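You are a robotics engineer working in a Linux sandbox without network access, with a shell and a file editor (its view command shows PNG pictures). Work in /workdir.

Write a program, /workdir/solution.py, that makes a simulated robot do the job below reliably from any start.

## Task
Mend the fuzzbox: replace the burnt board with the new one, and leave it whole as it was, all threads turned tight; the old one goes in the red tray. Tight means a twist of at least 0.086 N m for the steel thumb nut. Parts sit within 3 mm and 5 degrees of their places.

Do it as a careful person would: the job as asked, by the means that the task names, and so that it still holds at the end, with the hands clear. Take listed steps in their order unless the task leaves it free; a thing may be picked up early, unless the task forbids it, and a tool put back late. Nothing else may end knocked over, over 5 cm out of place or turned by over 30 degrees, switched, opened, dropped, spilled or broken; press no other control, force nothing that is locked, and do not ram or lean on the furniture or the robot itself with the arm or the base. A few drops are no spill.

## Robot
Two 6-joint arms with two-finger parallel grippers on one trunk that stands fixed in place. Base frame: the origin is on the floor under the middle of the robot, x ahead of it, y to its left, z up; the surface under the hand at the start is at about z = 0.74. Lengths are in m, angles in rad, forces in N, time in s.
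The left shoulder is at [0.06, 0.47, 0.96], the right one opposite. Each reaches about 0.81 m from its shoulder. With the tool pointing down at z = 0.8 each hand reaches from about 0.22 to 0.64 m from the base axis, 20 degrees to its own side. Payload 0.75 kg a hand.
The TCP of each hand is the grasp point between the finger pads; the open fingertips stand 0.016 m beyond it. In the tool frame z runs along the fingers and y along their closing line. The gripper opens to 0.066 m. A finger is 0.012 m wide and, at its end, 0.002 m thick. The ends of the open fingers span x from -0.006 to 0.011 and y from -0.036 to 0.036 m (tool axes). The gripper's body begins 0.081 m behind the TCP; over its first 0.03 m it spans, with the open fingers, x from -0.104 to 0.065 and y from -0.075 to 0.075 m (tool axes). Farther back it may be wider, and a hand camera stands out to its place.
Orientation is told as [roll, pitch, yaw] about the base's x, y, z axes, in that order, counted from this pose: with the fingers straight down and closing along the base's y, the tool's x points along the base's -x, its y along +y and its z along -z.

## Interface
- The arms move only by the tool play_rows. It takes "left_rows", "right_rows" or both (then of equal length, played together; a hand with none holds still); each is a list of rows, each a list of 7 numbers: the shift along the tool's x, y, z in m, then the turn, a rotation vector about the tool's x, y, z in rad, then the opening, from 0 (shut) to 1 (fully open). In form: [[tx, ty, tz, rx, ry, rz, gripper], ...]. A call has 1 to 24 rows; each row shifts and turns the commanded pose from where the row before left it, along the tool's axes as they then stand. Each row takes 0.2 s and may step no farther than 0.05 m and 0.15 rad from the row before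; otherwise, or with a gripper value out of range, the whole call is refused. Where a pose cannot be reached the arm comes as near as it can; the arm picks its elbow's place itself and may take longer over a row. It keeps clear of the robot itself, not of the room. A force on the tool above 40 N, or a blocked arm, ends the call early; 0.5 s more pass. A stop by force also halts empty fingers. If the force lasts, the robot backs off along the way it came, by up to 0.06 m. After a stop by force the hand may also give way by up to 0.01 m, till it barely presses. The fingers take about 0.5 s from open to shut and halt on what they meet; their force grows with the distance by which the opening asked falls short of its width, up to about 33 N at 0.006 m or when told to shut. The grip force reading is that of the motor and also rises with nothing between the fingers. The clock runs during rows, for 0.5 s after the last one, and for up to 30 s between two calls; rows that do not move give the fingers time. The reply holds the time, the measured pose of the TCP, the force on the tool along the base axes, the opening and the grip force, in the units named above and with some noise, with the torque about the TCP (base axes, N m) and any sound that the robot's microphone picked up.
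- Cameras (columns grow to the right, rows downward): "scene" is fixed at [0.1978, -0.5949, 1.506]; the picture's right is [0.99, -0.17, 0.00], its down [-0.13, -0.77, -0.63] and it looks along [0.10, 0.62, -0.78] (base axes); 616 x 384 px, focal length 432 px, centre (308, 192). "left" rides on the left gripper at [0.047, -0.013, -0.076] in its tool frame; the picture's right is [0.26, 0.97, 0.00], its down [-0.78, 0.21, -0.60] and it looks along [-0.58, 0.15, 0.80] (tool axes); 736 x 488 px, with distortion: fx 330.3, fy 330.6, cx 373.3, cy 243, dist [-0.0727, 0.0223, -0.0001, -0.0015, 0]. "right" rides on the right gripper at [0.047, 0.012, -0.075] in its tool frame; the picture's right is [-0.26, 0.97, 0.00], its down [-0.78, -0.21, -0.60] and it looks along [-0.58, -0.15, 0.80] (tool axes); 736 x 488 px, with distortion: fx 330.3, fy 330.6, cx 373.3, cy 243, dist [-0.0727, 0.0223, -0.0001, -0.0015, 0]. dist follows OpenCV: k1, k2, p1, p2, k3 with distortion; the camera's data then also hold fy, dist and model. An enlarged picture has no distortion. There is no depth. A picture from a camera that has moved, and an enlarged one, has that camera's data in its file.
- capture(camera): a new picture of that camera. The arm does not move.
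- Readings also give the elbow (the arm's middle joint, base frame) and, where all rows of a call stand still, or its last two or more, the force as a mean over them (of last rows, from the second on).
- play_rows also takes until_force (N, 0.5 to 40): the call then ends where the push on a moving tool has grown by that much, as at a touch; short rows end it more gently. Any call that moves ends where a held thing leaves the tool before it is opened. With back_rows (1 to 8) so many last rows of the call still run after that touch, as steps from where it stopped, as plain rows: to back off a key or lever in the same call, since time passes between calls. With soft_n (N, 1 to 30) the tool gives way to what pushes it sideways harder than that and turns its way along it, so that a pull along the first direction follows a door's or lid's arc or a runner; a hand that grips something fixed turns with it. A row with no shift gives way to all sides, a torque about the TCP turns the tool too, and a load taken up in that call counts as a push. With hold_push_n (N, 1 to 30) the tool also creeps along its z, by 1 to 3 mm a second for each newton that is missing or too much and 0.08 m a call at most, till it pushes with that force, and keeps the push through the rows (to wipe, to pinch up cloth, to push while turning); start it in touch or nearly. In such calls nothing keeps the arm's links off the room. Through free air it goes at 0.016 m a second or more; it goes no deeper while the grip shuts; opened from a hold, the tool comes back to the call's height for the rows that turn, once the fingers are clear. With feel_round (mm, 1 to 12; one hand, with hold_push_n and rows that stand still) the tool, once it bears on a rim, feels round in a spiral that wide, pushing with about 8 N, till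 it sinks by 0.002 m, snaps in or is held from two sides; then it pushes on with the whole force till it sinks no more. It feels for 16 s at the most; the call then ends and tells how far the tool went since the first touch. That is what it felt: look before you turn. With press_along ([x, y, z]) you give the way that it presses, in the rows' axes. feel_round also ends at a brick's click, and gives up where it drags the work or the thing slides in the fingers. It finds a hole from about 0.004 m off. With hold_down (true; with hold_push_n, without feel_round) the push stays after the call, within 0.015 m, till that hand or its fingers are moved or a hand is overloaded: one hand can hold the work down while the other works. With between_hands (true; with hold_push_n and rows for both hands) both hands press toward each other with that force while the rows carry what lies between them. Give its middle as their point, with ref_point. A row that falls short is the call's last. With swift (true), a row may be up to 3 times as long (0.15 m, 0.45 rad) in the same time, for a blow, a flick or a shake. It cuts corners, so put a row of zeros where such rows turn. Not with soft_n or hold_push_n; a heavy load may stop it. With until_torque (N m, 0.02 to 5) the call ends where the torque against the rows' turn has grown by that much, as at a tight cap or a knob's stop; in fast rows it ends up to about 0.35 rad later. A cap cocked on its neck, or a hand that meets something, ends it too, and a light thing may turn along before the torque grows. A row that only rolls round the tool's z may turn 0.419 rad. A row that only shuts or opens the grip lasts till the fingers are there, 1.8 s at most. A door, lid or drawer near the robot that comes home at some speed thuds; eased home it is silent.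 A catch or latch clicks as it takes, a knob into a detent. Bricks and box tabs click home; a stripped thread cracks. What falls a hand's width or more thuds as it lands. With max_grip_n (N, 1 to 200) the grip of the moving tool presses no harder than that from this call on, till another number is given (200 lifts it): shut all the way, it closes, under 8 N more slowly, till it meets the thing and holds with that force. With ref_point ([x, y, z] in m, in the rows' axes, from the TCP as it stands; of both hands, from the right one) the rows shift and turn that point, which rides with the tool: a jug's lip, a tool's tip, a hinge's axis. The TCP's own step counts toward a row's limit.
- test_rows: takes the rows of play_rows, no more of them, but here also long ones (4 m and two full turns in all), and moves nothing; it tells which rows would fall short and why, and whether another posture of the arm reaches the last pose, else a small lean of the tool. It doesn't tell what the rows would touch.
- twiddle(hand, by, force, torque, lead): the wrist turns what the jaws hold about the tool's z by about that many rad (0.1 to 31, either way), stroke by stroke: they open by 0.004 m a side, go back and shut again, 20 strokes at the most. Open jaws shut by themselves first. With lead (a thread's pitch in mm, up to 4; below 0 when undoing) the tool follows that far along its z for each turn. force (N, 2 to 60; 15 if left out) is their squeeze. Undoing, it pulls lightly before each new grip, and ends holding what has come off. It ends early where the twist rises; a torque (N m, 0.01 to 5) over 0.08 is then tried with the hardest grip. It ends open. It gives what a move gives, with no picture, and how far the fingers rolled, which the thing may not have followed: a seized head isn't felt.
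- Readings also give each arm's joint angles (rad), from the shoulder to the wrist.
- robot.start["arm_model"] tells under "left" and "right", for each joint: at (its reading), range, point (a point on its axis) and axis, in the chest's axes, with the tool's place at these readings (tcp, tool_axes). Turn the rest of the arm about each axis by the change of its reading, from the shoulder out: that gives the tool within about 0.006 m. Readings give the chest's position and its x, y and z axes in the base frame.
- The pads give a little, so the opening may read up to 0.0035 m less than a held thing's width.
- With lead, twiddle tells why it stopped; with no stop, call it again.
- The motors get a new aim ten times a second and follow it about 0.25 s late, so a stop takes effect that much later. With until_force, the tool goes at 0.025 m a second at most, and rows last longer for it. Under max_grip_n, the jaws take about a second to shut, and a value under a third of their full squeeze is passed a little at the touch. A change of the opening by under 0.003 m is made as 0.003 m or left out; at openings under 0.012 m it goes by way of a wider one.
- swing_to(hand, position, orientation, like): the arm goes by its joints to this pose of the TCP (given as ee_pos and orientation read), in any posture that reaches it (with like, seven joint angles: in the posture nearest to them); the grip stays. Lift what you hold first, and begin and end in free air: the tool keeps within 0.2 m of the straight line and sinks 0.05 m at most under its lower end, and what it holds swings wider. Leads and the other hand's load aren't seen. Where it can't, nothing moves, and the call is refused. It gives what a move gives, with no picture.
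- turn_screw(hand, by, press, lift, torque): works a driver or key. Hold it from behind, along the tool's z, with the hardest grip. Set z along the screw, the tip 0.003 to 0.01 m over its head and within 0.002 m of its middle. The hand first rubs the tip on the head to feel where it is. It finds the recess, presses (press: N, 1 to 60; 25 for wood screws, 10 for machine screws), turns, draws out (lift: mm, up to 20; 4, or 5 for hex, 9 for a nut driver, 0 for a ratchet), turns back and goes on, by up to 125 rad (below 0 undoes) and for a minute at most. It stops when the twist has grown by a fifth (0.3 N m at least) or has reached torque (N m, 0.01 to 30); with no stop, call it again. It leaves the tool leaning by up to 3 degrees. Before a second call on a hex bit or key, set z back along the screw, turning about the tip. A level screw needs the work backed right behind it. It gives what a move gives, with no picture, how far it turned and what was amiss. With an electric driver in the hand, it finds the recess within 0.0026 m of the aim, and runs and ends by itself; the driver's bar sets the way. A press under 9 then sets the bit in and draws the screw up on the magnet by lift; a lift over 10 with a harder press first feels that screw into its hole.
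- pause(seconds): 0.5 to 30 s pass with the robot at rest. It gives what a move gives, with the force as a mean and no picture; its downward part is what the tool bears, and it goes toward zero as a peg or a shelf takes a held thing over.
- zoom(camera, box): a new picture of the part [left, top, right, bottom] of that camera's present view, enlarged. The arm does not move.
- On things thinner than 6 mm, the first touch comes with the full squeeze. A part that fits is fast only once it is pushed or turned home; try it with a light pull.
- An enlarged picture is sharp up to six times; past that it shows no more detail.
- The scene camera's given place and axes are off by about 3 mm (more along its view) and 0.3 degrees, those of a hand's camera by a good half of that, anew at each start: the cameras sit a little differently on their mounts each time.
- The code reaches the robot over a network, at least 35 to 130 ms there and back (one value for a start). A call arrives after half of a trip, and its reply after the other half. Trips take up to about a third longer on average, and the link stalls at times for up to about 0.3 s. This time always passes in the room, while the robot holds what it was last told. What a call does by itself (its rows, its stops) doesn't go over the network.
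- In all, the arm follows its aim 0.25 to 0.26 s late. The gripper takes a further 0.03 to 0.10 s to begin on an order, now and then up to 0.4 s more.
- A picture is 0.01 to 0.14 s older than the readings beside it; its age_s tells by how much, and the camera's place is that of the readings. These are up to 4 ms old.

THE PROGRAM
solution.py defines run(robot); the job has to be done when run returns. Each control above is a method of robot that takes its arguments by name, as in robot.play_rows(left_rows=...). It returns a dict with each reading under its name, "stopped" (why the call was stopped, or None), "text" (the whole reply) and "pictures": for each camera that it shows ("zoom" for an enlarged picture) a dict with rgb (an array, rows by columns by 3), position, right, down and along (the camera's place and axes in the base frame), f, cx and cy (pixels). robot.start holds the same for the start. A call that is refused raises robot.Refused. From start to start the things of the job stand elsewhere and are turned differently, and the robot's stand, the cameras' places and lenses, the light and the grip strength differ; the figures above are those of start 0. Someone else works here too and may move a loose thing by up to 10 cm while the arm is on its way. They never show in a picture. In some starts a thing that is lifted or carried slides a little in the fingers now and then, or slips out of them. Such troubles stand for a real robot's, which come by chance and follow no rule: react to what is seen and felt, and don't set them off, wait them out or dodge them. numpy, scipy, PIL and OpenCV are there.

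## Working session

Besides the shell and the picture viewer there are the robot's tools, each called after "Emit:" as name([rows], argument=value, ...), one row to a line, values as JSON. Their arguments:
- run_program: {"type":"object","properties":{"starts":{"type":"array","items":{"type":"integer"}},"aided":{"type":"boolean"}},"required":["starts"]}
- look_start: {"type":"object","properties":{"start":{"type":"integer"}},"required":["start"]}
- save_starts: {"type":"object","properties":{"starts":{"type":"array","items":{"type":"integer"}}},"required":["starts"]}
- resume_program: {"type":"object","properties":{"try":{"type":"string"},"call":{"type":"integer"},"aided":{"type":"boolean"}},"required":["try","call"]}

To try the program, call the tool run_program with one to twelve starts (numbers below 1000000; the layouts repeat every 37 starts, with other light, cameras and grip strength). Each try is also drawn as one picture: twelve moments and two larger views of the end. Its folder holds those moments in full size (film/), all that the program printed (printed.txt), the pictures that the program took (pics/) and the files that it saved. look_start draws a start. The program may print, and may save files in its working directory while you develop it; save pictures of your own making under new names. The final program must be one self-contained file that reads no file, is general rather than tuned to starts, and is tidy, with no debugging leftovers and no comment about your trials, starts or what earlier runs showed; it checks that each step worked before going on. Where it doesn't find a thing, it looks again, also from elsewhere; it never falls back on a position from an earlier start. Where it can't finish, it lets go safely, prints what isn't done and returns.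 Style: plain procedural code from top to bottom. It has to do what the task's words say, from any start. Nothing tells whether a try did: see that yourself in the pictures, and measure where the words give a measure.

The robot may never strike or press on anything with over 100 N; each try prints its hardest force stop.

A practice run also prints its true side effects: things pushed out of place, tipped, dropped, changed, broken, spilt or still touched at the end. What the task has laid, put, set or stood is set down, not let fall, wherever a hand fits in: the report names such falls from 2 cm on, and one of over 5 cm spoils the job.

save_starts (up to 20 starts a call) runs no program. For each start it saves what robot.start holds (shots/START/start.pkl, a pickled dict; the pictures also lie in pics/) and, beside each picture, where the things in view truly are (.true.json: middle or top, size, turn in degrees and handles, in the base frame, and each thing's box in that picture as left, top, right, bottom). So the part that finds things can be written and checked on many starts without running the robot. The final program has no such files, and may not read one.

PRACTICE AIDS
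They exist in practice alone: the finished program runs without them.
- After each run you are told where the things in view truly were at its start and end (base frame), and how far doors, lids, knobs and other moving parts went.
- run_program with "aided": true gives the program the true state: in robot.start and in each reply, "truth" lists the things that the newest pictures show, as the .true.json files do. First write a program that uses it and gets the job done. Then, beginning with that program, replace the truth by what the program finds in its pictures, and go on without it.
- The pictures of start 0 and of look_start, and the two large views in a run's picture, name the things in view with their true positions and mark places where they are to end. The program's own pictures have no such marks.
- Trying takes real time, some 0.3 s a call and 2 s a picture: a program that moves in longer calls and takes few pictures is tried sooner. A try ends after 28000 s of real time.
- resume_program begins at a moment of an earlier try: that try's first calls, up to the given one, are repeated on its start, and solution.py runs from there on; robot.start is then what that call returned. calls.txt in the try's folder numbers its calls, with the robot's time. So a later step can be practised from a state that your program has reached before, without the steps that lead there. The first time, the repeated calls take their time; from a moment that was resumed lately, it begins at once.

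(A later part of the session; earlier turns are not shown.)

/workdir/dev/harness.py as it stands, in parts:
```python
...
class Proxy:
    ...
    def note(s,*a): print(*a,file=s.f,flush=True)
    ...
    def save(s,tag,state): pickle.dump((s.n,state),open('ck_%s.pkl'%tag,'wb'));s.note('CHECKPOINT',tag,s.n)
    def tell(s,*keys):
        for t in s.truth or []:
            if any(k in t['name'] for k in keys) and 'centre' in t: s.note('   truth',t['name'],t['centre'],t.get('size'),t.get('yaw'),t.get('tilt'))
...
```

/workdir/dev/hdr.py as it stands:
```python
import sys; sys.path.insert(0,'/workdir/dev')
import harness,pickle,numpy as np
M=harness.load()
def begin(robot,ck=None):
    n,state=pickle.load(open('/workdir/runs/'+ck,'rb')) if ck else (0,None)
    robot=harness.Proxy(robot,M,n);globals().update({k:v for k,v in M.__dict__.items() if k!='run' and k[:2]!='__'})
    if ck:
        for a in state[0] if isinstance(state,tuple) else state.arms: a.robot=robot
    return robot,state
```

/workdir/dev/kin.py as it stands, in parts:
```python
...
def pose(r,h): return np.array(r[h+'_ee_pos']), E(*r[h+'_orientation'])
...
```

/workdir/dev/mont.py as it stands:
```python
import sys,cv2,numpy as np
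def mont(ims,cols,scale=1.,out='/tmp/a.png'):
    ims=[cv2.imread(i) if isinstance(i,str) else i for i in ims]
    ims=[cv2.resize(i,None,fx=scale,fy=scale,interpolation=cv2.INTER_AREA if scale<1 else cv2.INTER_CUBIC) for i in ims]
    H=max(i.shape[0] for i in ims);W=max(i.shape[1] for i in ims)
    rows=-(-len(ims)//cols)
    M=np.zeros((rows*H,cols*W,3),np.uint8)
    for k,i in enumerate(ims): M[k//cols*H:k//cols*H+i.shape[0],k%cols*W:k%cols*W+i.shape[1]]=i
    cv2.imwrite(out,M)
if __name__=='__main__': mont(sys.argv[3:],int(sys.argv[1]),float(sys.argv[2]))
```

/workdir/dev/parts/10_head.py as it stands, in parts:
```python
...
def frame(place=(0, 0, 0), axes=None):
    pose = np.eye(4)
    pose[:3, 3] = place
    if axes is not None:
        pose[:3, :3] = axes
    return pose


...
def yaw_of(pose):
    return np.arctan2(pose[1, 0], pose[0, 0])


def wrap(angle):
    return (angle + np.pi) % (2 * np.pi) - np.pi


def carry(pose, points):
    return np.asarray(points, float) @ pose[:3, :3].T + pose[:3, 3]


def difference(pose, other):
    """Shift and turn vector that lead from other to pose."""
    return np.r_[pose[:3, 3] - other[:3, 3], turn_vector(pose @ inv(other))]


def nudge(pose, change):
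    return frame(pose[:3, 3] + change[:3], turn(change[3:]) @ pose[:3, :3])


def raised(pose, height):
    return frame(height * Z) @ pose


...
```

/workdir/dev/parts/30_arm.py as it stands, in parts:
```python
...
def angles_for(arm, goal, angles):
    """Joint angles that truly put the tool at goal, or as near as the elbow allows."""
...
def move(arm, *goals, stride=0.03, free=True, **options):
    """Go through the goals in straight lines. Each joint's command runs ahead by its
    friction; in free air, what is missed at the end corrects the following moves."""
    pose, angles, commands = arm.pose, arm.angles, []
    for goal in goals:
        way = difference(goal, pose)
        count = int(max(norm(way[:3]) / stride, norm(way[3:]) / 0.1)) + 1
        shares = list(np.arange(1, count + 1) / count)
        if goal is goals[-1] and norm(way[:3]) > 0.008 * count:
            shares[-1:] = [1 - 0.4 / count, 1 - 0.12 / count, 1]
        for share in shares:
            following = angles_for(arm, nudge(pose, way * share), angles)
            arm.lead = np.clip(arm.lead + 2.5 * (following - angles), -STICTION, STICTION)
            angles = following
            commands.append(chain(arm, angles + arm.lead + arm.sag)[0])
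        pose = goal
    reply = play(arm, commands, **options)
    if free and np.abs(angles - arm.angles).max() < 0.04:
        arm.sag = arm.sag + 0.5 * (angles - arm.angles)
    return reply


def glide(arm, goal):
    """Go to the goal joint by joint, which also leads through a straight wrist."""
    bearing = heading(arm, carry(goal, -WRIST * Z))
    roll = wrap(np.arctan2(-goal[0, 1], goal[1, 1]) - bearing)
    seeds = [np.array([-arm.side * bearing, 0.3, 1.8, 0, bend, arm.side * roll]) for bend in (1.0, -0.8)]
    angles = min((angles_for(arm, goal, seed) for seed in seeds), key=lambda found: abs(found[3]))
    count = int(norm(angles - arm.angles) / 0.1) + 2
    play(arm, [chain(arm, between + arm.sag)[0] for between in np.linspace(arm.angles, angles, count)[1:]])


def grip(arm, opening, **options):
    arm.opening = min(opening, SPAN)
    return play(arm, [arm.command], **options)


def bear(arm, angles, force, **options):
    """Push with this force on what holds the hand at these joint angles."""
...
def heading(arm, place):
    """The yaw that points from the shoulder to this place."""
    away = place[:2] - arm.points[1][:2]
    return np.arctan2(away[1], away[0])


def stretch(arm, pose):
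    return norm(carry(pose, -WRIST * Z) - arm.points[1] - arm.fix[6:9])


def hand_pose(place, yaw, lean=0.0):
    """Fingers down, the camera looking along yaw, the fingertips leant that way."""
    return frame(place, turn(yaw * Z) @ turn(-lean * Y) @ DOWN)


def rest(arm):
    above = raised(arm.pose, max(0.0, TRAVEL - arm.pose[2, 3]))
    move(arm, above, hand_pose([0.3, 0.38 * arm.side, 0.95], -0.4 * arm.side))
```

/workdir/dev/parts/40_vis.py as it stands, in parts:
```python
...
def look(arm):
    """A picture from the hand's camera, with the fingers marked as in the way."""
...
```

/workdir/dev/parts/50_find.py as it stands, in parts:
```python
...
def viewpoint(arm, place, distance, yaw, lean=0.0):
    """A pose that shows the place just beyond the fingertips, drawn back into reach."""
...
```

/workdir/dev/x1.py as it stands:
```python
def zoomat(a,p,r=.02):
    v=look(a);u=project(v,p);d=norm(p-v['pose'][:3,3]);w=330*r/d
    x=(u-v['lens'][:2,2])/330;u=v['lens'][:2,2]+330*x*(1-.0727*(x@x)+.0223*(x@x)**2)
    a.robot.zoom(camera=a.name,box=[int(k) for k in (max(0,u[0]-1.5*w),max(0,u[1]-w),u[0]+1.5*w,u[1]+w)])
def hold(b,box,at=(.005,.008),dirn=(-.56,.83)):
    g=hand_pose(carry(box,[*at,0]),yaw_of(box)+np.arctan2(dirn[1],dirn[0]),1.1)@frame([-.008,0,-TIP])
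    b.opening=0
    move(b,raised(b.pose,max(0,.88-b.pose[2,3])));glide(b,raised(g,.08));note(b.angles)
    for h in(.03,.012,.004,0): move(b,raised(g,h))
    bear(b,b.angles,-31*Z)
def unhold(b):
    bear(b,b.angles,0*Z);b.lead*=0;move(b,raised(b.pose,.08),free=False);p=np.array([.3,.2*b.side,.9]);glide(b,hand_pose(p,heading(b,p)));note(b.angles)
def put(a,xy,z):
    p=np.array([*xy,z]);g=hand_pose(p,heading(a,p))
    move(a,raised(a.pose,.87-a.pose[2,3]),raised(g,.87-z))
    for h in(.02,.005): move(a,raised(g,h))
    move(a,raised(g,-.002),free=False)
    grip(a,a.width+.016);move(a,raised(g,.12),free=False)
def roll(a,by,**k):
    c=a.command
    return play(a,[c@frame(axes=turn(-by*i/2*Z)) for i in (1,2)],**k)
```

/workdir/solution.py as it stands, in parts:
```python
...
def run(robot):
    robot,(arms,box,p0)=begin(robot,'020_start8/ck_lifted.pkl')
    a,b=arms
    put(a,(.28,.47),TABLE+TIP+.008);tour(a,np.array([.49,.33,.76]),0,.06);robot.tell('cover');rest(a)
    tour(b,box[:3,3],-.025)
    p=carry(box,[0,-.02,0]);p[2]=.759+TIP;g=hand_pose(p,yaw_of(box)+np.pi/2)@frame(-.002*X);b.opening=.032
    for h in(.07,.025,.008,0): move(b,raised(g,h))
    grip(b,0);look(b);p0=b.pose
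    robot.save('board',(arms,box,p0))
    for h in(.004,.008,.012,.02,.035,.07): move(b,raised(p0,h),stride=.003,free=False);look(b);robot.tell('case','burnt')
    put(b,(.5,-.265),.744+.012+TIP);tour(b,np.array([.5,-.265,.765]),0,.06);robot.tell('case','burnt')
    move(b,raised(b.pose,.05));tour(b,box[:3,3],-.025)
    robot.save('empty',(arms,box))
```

View /tmp/a.png

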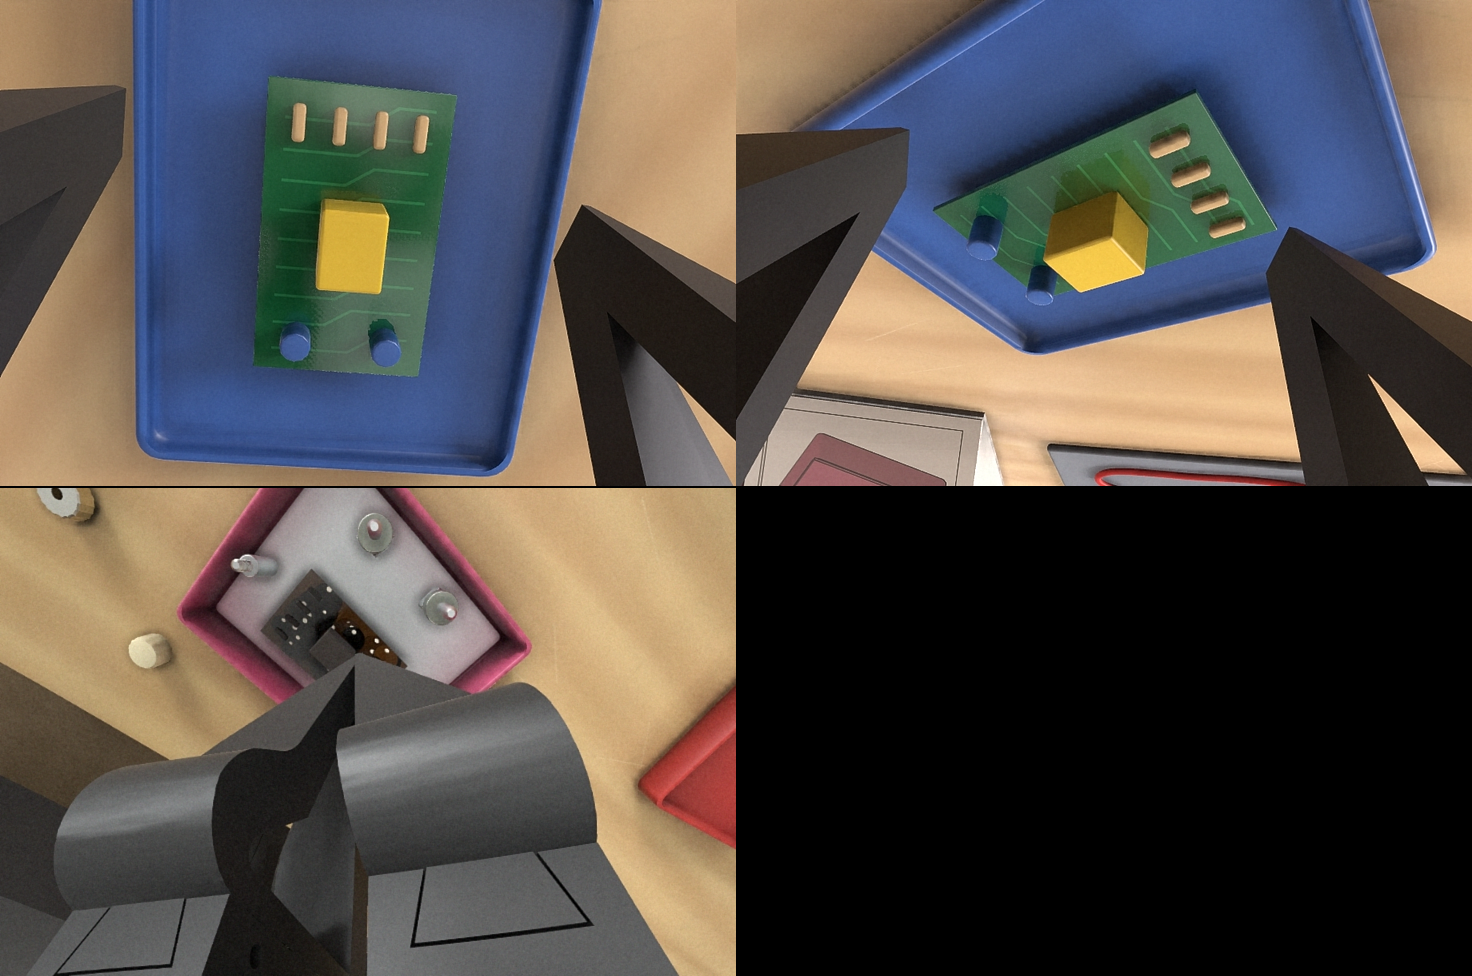

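```bash
cd /workdir; python3 - <<'E'
s=open('dev/parts/30_arm.py').read()
s=s.replace('''        way = difference(goal, pose)
        count = int(max(norm(way[:3]) / stride, norm(way[3:]) / 0.1)) + 1
''','''        spin = (facing(arm, goal) - facing(arm, pose)) * np.r_[0, 0, 0, Z]
        way = difference(nudge(goal, -spin), pose)
        count = int(max(norm(way[:3]) / stride, norm((way + spin)[3:]) / 0.12)) + 1
''').replace("angles_for(arm, nudge(pose, way * share), angles)","angles_for(arm, nudge(nudge(pose, way * share), spin * share), angles)")
s=s.replace("    roll = wrap(np.arctan2(-goal[0, 1], goal[1, 1]) - bearing)\n","    roll = facing(arm, goal) - bearing\n")
s=s.replace("def stretch(",'''def facing(arm, pose):
    """The hand's yaw, counted so that the wrist's roll stays within its range."""
    bearing = heading(arm, carry(pose, -WRIST * Z))
    return bearing + wrap(np.arctan2(-pose[0, 1], pose[1, 1]) - bearing)


def stretch(''')
open('dev/parts/30_arm.py','w').write(s)
s=open('solution.py').read().replace("u[0]+1.5*w,u[1]+w)","min(736,u[0]+1.5*w),min(488,u[1]+w))")
open('solution.py','w').write(s)
s=open('dev/x1.py').read().replace("u[0]+1.5*w,u[1]+w)","min(736,u[0]+1.5*w),min(488,u[1]+w))")
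open('dev/x1.py','w').write(s)
E
sed -i 's/;tour(a,np.array(\[.49,.33,.76\]),0,.06)//' solution.py; cat dev/ba.py
```

```text
import numpy as np
def ba(M,fn,par,items,reaches=(8,6,4,3,3,3),sd=2.):
    """par: dict name->mm ; items: list of [view,pose]"""
    M.carry=lambda pose,p:np.asarray(p,float)[...,:3]@pose[:3,:3].T+pose[:3,3]
    names=list(par);x=np.array([par[n] for n in names],float);n=len(x)
    F=lambda x:fn(**dict(zip(names,x*1e-3)))
    for reach in reaches:
        S=F(x);D=[F(x+np.eye(n)[k]*.01) for k in range(n)]
        SX=[(np.hstack([s[0]]+[(d[i][0]-s[0])*100 for d in D]),*s[1:]) for i,s in enumerate(S)]
        H=np.eye(n)/sd**2;g=np.zeros(n);sups=[];st={}
        for it in items:
            v=it[0];res=M.fit(v,S,it[1],it[2] if len(it)>2 else [.02]*3+[.1]*3,reaches=(reach+2,reach));it[1]=P=res[0];sups.append(res[1])
            o=M.outline(v,SX,P);pts,nor,cues=o[:3]
            if len(pts)<20: continue
            W=M.carry(P,pts);px=M.project(v,W);miss,tr=M.find_edges(v,px,nor,cues,reach)
            pull=np.stack([((M.project(v,W+1e-5*a)-px)*nor).sum(1)/1e-5 for a in np.eye(3)],1)
            A=np.hstack([pull,np.cross(W-P[:3,3],pull)]);Bm=np.einsum('nkj,nj->nk',pts[:,3:].reshape(len(pts),n,3),pull@P[:3,:3])
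            w=np.sqrt(tr/(1+(miss/(reach*.3))**2)**2)
            A*=w[:,None];Bm*=w[:,None];m=miss*w
            Pj=np.linalg.solve(A.T@A+np.diag(1/np.square(it[2] if len(it)>2 else [.02]*3+[.1]*3)),A.T)
            H+=Bm.T@(Bm-A@(Pj@Bm));g+=Bm.T@(m-A@(Pj@m))
            if len(o)>3:
              for k in set(o[3]): st.setdefault(int(k),[]).extend(((abs(miss)<1.2)*tr)[o[3]==k])
        x+=np.linalg.solve(H,g)
    print(' '.join('%s=%.2f(%.2f)'%a for a in zip(names,x,np.sqrt(np.diag(np.linalg.inv(H))))),'sup',np.percentile(sups,[0,10,50,90]).round(2),{k:round(float(np.mean(v)),2) for k,v in st.items()})
    return F(x)
```

Emit:
resume_program(try="020_start8", call=301, aided=true)

```text
start 8: the program ran to its end; ended at 557 s after 71 calls; force stops 2, the hardest at 49 N; side effects: scrap dish was pushed out of place; picture: runs/022_start8/film.png
truly, at the start (base frame, m): fuzzbox case middle [0.41, 0.042, 0.769], turned -94.0 degrees; fuzzbox cover middle [0.41, 0.042, 0.793], turned -94.0 degrees; new board middle [0.49, 0.33, 0.756], turned -61.0 degrees; steel thumb nut middle [0.4, 0.1, 0.789], turned -94.0 degrees; steel thumb nut middle [0.391, -0.014, 0.789], turned -94.0 degrees; cream pedal knob middle [0.449, 0.063, 0.793], turned -94.0 degrees; cream pedal knob middle [0.446, 0.015, 0.793], turned -94.0 degrees; red tray top [0.503, -0.265, 0.744], turned -81.0 degrees; blue spares tray middle [0.49, 0.33, 0.746], turned -61.0 degrees; red tray middle [0.503, -0.265, 0.752], turned -81.0 degrees; fuzzbox leaflet middle [0.721, 0.031, 0.873], turned -99.0 degrees
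truly, at the end (base frame, m): fuzzbox case middle [0.528, -0.243, 0.773], turned -65.0 degrees; fuzzbox cover middle [0.311, 0.471, 0.753], turned -90.0 degrees; new board middle [0.49, 0.33, 0.756], turned -61.0 degrees; steel thumb nut middle [0.366, 0.202, 0.746], turned 24.0 degrees; steel thumb nut middle [0.397, -0.149, 0.746], turned 66.0 degrees; cream pedal knob middle [0.313, 0.133, 0.748], turned -123.0 degrees; burnt board middle [0.51, -0.252, 0.764], turned -65.0 degrees; blue spares tray middle [0.49, 0.33, 0.746], turned -61.0 degrees; fuzzbox leaflet middle [0.721, 0.031, 0.873], turned -99.0 degrees
```

```bash
cd /workdir; R=$(ls -d runs/* | tail -1); grep -v -e capture -e tour -e zoom -e 'truth fuzzbox case' $R/log.txt | tail -n +9; ls $R/views | tr '\n' ' '; Z=($R/pics/*zoom.png); python3 dev/mont.py 2 1 ${Z[2]} ${Z[3]} $(ls $R/pics/*right.png | sed -n '6p;11p') ${Z[4]} ${Z[5]}
```

```text
322 486s run r [391.2  35.7 844.4] F [5 9 1] Tz -0.12 w 32.1/0
323 487s run r [392.5  38.  808.9] F [1 2 2] Tz -0.11 w 32.1/0
324 488s run r [391.   37.6 787.6] F [0 0 3] Tz 0.1 w 32.1/0
325 489s run r [388.8  34.3 774.5] F [ 9 12  6] Tz 0.15 w 32.1/1
326 490s grip r [388.3  34.4 774.5] F [-6 -9  4] Tz 0.12 w 18.9/33
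CHECKPOINT board 327
328 491s run r [386.6  32.1 775.8] F [ 0  0 -2] Tz 0.07 w 18.9/33
   truth burnt board [0.384, 0.033, 0.761] [0.076, 0.046, 0.024] -97.0 1
330 493s run r [385.6  31.  774.9] F [11 16 -4] Tz 0.11 w 18.9/33
   truth burnt board [0.383, 0.032, 0.76] [0.076, 0.046, 0.024] -97.0 0
332 494s run r [384.5  29.8 779.1] F [-6 -9 -6] Tz 0.07 w 18.9/32
   truth burnt board [0.382, 0.031, 0.764] [0.076, 0.046, 0.024] -97.0 0
334 496s run r [383.9  29.3 784.2] F [-4 -7 -8] Tz -0.1 w 18.9/32
   truth burnt board [0.382, 0.03, 0.769] [0.076, 0.046, 0.024] -97.0 1
336 499s run r [384.8  30.  795.2] F [ 14  20 -10] Tz 0.04 w 18.9/33
   truth burnt board [0.382, 0.031, 0.78] [0.076, 0.046, 0.024] -97.0 0
338 503s run r [384.2  28.7 825.8] F [ 11  16 -10] Tz -0.04 w 18.9/33
   truth burnt board [0.382, 0.031, 0.812] [0.076, 0.046, 0.024] -97.0 0
340 504s put r [380.4  11.7 823.3] F [-11 -17  -5] Tz 0.14 w 18.9/33 stopped in row 4 (right hand): the force on the tool passed its limit at 47 N (the readings are from after the stop); the commanded pose is now the measured one STOP
341 506s put r [380.8 -12.2 792.8] F [-11 -16  -4] Tz 0.15 w 18.9/33 stopped in row 3 (right hand): the force on the tool passed its limit at 49 N (the readings are from after the stop); the commanded pose is now the measured one STOP
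342 508s put r [ 509.9 -251.8  784.9] F [10  6 -8] Tz -0.12 w 18.9/33
343 510s put r [ 511.  -253.   781.3] F [1 3 4] Tz -0.13 w 18.9/33
344 511s grip r [ 511.2 -252.6  781.2] F [1 1 0] Tz -0.04 w 34.8/0
345 513s put r [ 508.4 -261.3  901.1] F [ 0  1 -5] Tz -0.04 w 34.8/0
   truth burnt board [0.51, -0.252, 0.764] [0.076, 0.046, 0.024] -65.0 4
359 535s run r [ 517.7 -227.9  885.5] F [-1 -1 -5] Tz 0.03 w 66.0/0
CHECKPOINT empty 372
310.pkl 313.pkl 315.pkl 318.pkl 321.pkl 327.pkl 329.pkl 331.pkl 333.pkl 335.pkl 337.pkl 339.pkl 347.pkl 350.pkl 352.pkl 355.pkl 358.pkl 361.pkl 364.pkl 366.pkl 369.pkl 372.pkl 
```

View /tmp/a.png

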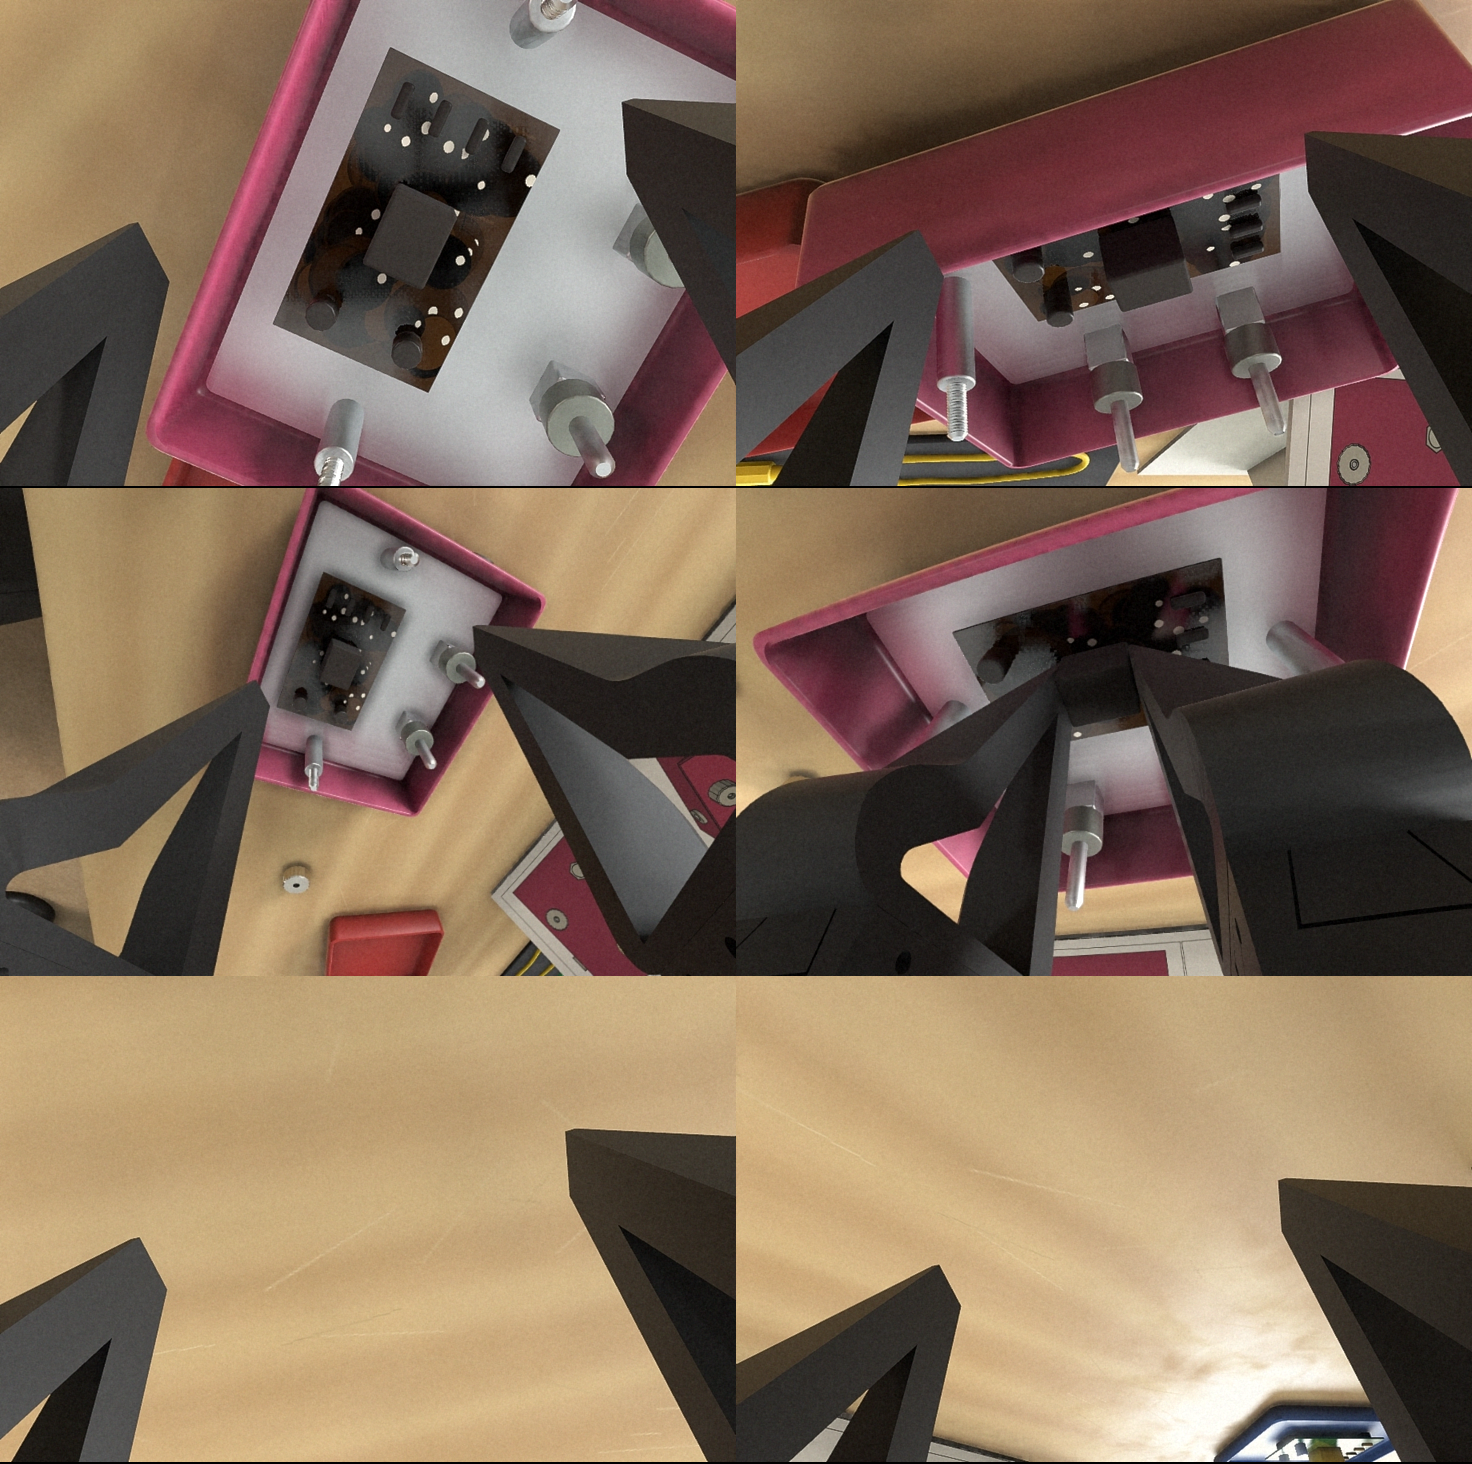

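```bash
cd /workdir; cat dev/hdr.py dev/x1.py > solution.py; cat >> solution.py <<'E'
def tour(b,p,z=0,r=.075):
    b.opening=SPAN
    for k,(d,sw,lean) in enumerate(((.09,-.9,-.3),(.08,.7,-.1),(.06,0,.2),(.1,1.9,0),(.08,-2,0))):
        move(b,viewpoint(b,p,d,heading(b,p)+sw,lean))
        zoomat(b,p+z*Z,r) if k in(0,2) else look(b)
def run(robot):
    robot,(arms,box,p0)=begin(robot,'020_start8/ck_lifted.pkl')
    a,b=arms
    put(a,(.28,.47),TABLE+TIP+.008)
    hold(b,raised(box,-.005),(.033,-.052))
    p=carry(box,[0,-.02,0]);p[2]=.757+TIP;g=hand_pose(p,yaw_of(box),.15)@frame(-.002*X);a.opening=.028
    for h in(.08,.025,.008,0): move(a,raised(g,h))
    grip(a,0);look(a);p0=a.pose;q=a.angles
    robot.zoom(camera='scene',box=[220,140,400,270])
    robot.save('board',(arms,box,p0))
    for F in range(6,36,2):
        bear(a,q,F*Z);look(a);robot.tell('case','burnt')
        if a.pose[2,3]>p0[2,3]+.004:break
    note('F',F)
    move(a,raised(p0,.014),stride=.002,free=False);look(a);robot.tell('case','burnt')
    bear(b,b.angles,0*Z);move(b,raised(b.pose,.01)@frame(-.06*Z),free=False);unhold(b);rest(b)
    move(a,raised(p0,.07),stride=.006,free=False);look(a);robot.tell('case','burnt')
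    put(a,(.3,.28),.74+.012+TIP);tour(a,np.array([.3,.28,.765]),0,.06);robot.tell('case','burnt')
    move(a,raised(a.pose,.05));tour(a,box[:3,3],-.025);rest(a)
    tour(b,np.array([.5,-.265,.765]),0,.06);rest(b)
    robot.save('empty',(arms,box))
E
```

```text
(no output)
```

Emit:
resume_program(try="020_start8", call=301, aided=true)

```text
start 8: the program ran to its end; ended at 589 s after 91 calls; force stops 0; side effects: none; picture: runs/023_start8/film.png
truly, at the start (base frame, m): fuzzbox case middle [0.41, 0.042, 0.769], turned -94.0 degrees; fuzzbox cover middle [0.41, 0.042, 0.793], turned -94.0 degrees; new board middle [0.49, 0.33, 0.756], turned -61.0 degrees; steel thumb nut middle [0.4, 0.1, 0.789], turned -94.0 degrees; steel thumb nut middle [0.391, -0.014, 0.789], turned -94.0 degrees; cream pedal knob middle [0.449, 0.063, 0.793], turned -94.0 degrees; cream pedal knob middle [0.446, 0.015, 0.793], turned -94.0 degrees; red tray top [0.503, -0.265, 0.744], turned -81.0 degrees; blue spares tray middle [0.49, 0.33, 0.746], turned -61.0 degrees; red tray middle [0.503, -0.265, 0.752], turned -81.0 degrees; fuzzbox leaflet middle [0.721, 0.031, 0.873], turned -99.0 degrees
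truly, at the end (base frame, m): fuzzbox case middle [0.407, 0.036, 0.769], turned -98.0 degrees; fuzzbox cover middle [0.312, 0.471, 0.753], turned -90.0 degrees; new board middle [0.49, 0.33, 0.756], turned -61.0 degrees; steel thumb nut middle [0.366, 0.202, 0.746], turned 24.0 degrees; cream pedal knob middle [0.313, 0.133, 0.748], turned -123.0 degrees; cream pedal knob middle [0.332, -0.132, 0.748], turned -104.0 degrees; burnt board middle [0.303, 0.284, 0.752], turned -38.0 degrees; red tray top [0.503, -0.265, 0.744], turned -81.0 degrees; blue spares tray middle [0.49, 0.33, 0.746], turned -61.0 degrees; red tray middle [0.503, -0.265, 0.752], turned -81.0 degrees
```

```bash
cd /workdir; R=$(ls -d runs/* | tail -1); grep -v -e capture -e tour -e zoom $R/log.txt | tail -n +7 | sed 's/\[0.151, 0.12, 0.058\]//;s/\[0.076, 0.046, 0.024\]//'; ls $R/views | tr '\n' ' '; Z=($R/pics/*zoom.png); python3 dev/mont.py 2 1 ${Z[0]} $(ls $R/pics/*left.png | sed -n '1p') ${Z[3]} ${Z[4]}
```

```text
308 462s hold r [ 289.7 -102.   882.7] F [ 0 -1 -5] Tz -0.07 w 0.0/26
309 467s glide r [344.7   0.8 874.9] F [-2 -9  3] Tz 0.13 w 0.0/26
[ 1.2571  0.5431  1.8491  1.3402 -0.7026 -0.8085]
310 468s hold r [344.3   1.  820.5] F [-1 -7  5] Tz 0.08 w 0.0/25
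311 470s hold r [345.6   0.3 803.2] F [-1 -7  4] Tz 0.12 w 0.0/25
312 470s hold r [345.6   0.5 795.9] F [-2 -7  3] Tz 0.08 w 0.0/25
313 471s hold r [345.9   1.2 792.4] F [-2 -6  5] Tz 0.03 w 0.0/26
314 474s bear r [346.    1.6 792.2] F [ 2 -1 26] Tz -0.1 w 0.0/26
315 478s run l [382.7  34.1 846.9] F [-8 10  2] Tz 0.11 w 28.2/0
316 479s run l [384.3  31.9 794.4] F [ 1 -2  2] Tz -0.02 w 28.2/0
317 480s run l [384.3  33.  778.5] F [-1  1  2] Tz 0.03 w 28.2/0
318 481s run l [385.9  32.6 772.7] F [-3  3  5] Tz 0.01 w 27.9/0
319 482s grip l [385.2  32.4 772.5] F [-5  5  6] Tz -0.06 w 14.7/32
CHECKPOINT board 321
322 484s bear l [385.1  32.4 772.7] F [-4  4 -8] Tz -0.11 w 14.7/33
   truth fuzzbox case [0.407, 0.036, 0.769]  -98.0 0
   truth burnt board [0.387, 0.039, 0.76]  -98.0 0
324 484s bear l [385.1  32.4 772.7] F [-2  2 -8] Tz -0.12 w 14.7/33
   truth fuzzbox case [0.407, 0.036, 0.769]  -98.0 0
   truth burnt board [0.387, 0.039, 0.76]  -98.0 0
326 485s bear l [385.1  32.4 772.7] F [ -1   1 -10] Tz -0.09 w 14.7/33
   truth fuzzbox case [0.407, 0.036, 0.769]  -98.0 0
   truth burnt board [0.387, 0.039, 0.76]  -98.0 0
328 486s bear l [385.   32.4 772.8] F [  0   1 -12] Tz -0.11 w 14.7/33
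   truth fuzzbox case [0.407, 0.036, 0.769]  -98.0 0
   truth burnt board [0.387, 0.039, 0.76]  -98.0 0
330 487s bear l [385.1  32.4 772.8] F [  0  -2 -12] Tz -0.08 w 14.7/33
   truth fuzzbox case [0.407, 0.036, 0.769]  -98.0 0
   truth burnt board [0.387, 0.039, 0.76]  -98.0 0
332 488s bear l [385.7  31.9 776.3] F [-4  4 -7] Tz -0.07 w 14.7/33 heard: pop
   truth fuzzbox case [0.407, 0.036, 0.769]  -98.0 0
   truth burnt board [0.387, 0.038, 0.763]  -98.0 0
F 16
334 489s run l [385.   32.8 783.5] F [  8 -11  -6] Tz -0.03 w 14.7/33
   truth fuzzbox case [0.407, 0.036, 0.769]  -98.0 0
   truth burnt board [0.387, 0.04, 0.77]  -98.0 1
336 492s bear r [346.2   2.8 793.7] F [ 1  1 -1] Tz 0.05 w 0.0/25
337 494s run r [299.3 -21.3 831.9] F [ 3  7 -7] Tz 0.08 w 0.0/26
338 495s bear r [299.2 -21.3 831.9] F [ 0 -2 -1] Tz 0.03 w 0.0/26
339 496s unhold r [298.8 -21.2 912.4] F [ 0  0 -6] Tz -0.07 w 0.0/26
340 502s glide r [ 296.5 -156.5  892.6] F [ 0  1 -5] Tz 0.04 w 0.0/26
341 503s glide r [ 303.5 -196.6  898.1] F [ 0  0 -5] Tz 0.1 w 0.0/26
[ 0.8271  0.1612  1.9283  0.0339  1.0588 -0.0404]
342 505s rest r [ 310.7 -375.1  956.1] F [6 4 0] Tz -0.16 w 0.0/26
343 508s run l [384.6  34.7 838.2] F [ 1 -1 -5] Tz -0.03 w 14.7/33
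   truth fuzzbox case [0.407, 0.036, 0.769]  -98.0 0
   truth burnt board [0.386, 0.042, 0.825]  -98.0 1
345 511s put l [306.8 277.1 872.8] F [ 6 -5 -2] Tz -0.02 w 14.7/33
346 513s put l [304.6 279.3 785. ] F [0 1 3] Tz 0.08 w 14.7/33
347 514s put l [305.4 277.7 771.8] F [2 0 3] Tz 0.05 w 14.7/33
348 515s put l [305.7 277.8 768.4] F [ 0  2 13] Tz -0.04 w 15.0/32
349 516s grip l [304.5 278.1 765.1] F [1 0 3] Tz -0.06 w 30.9/0
350 518s put l [303.  278.4 889.4] F [ 2  0 -4] Tz 0.0 w 30.9/0
   truth fuzzbox case [0.407, 0.036, 0.769]  -98.0 0
   truth burnt board [0.303, 0.284, 0.752]  -38.0 0
364 539s run l [333.4 304.5 886.4] F [ 0  0 -5] Tz 0.05 w 65.7/0
378 564s rest l [306.7 379.5 955.9] F [ 6 -3  0] Tz -0.06 w 65.7/0
392 589s rest r [ 307.2 -376.3  954.7] F [7 4 0] Tz -0.14 w 66.0/0
CHECKPOINT empty 392
320.pkl 323.pkl 325.pkl 327.pkl 329.pkl 331.pkl 333.pkl 335.pkl 344.pkl 352.pkl 355.pkl 357.pkl 360.pkl 363.pkl 366.pkl 369.pkl 371.pkl 374.pkl 377.pkl 380.pkl 383.pkl 385.pkl 388.pkl 391.pkl 
```

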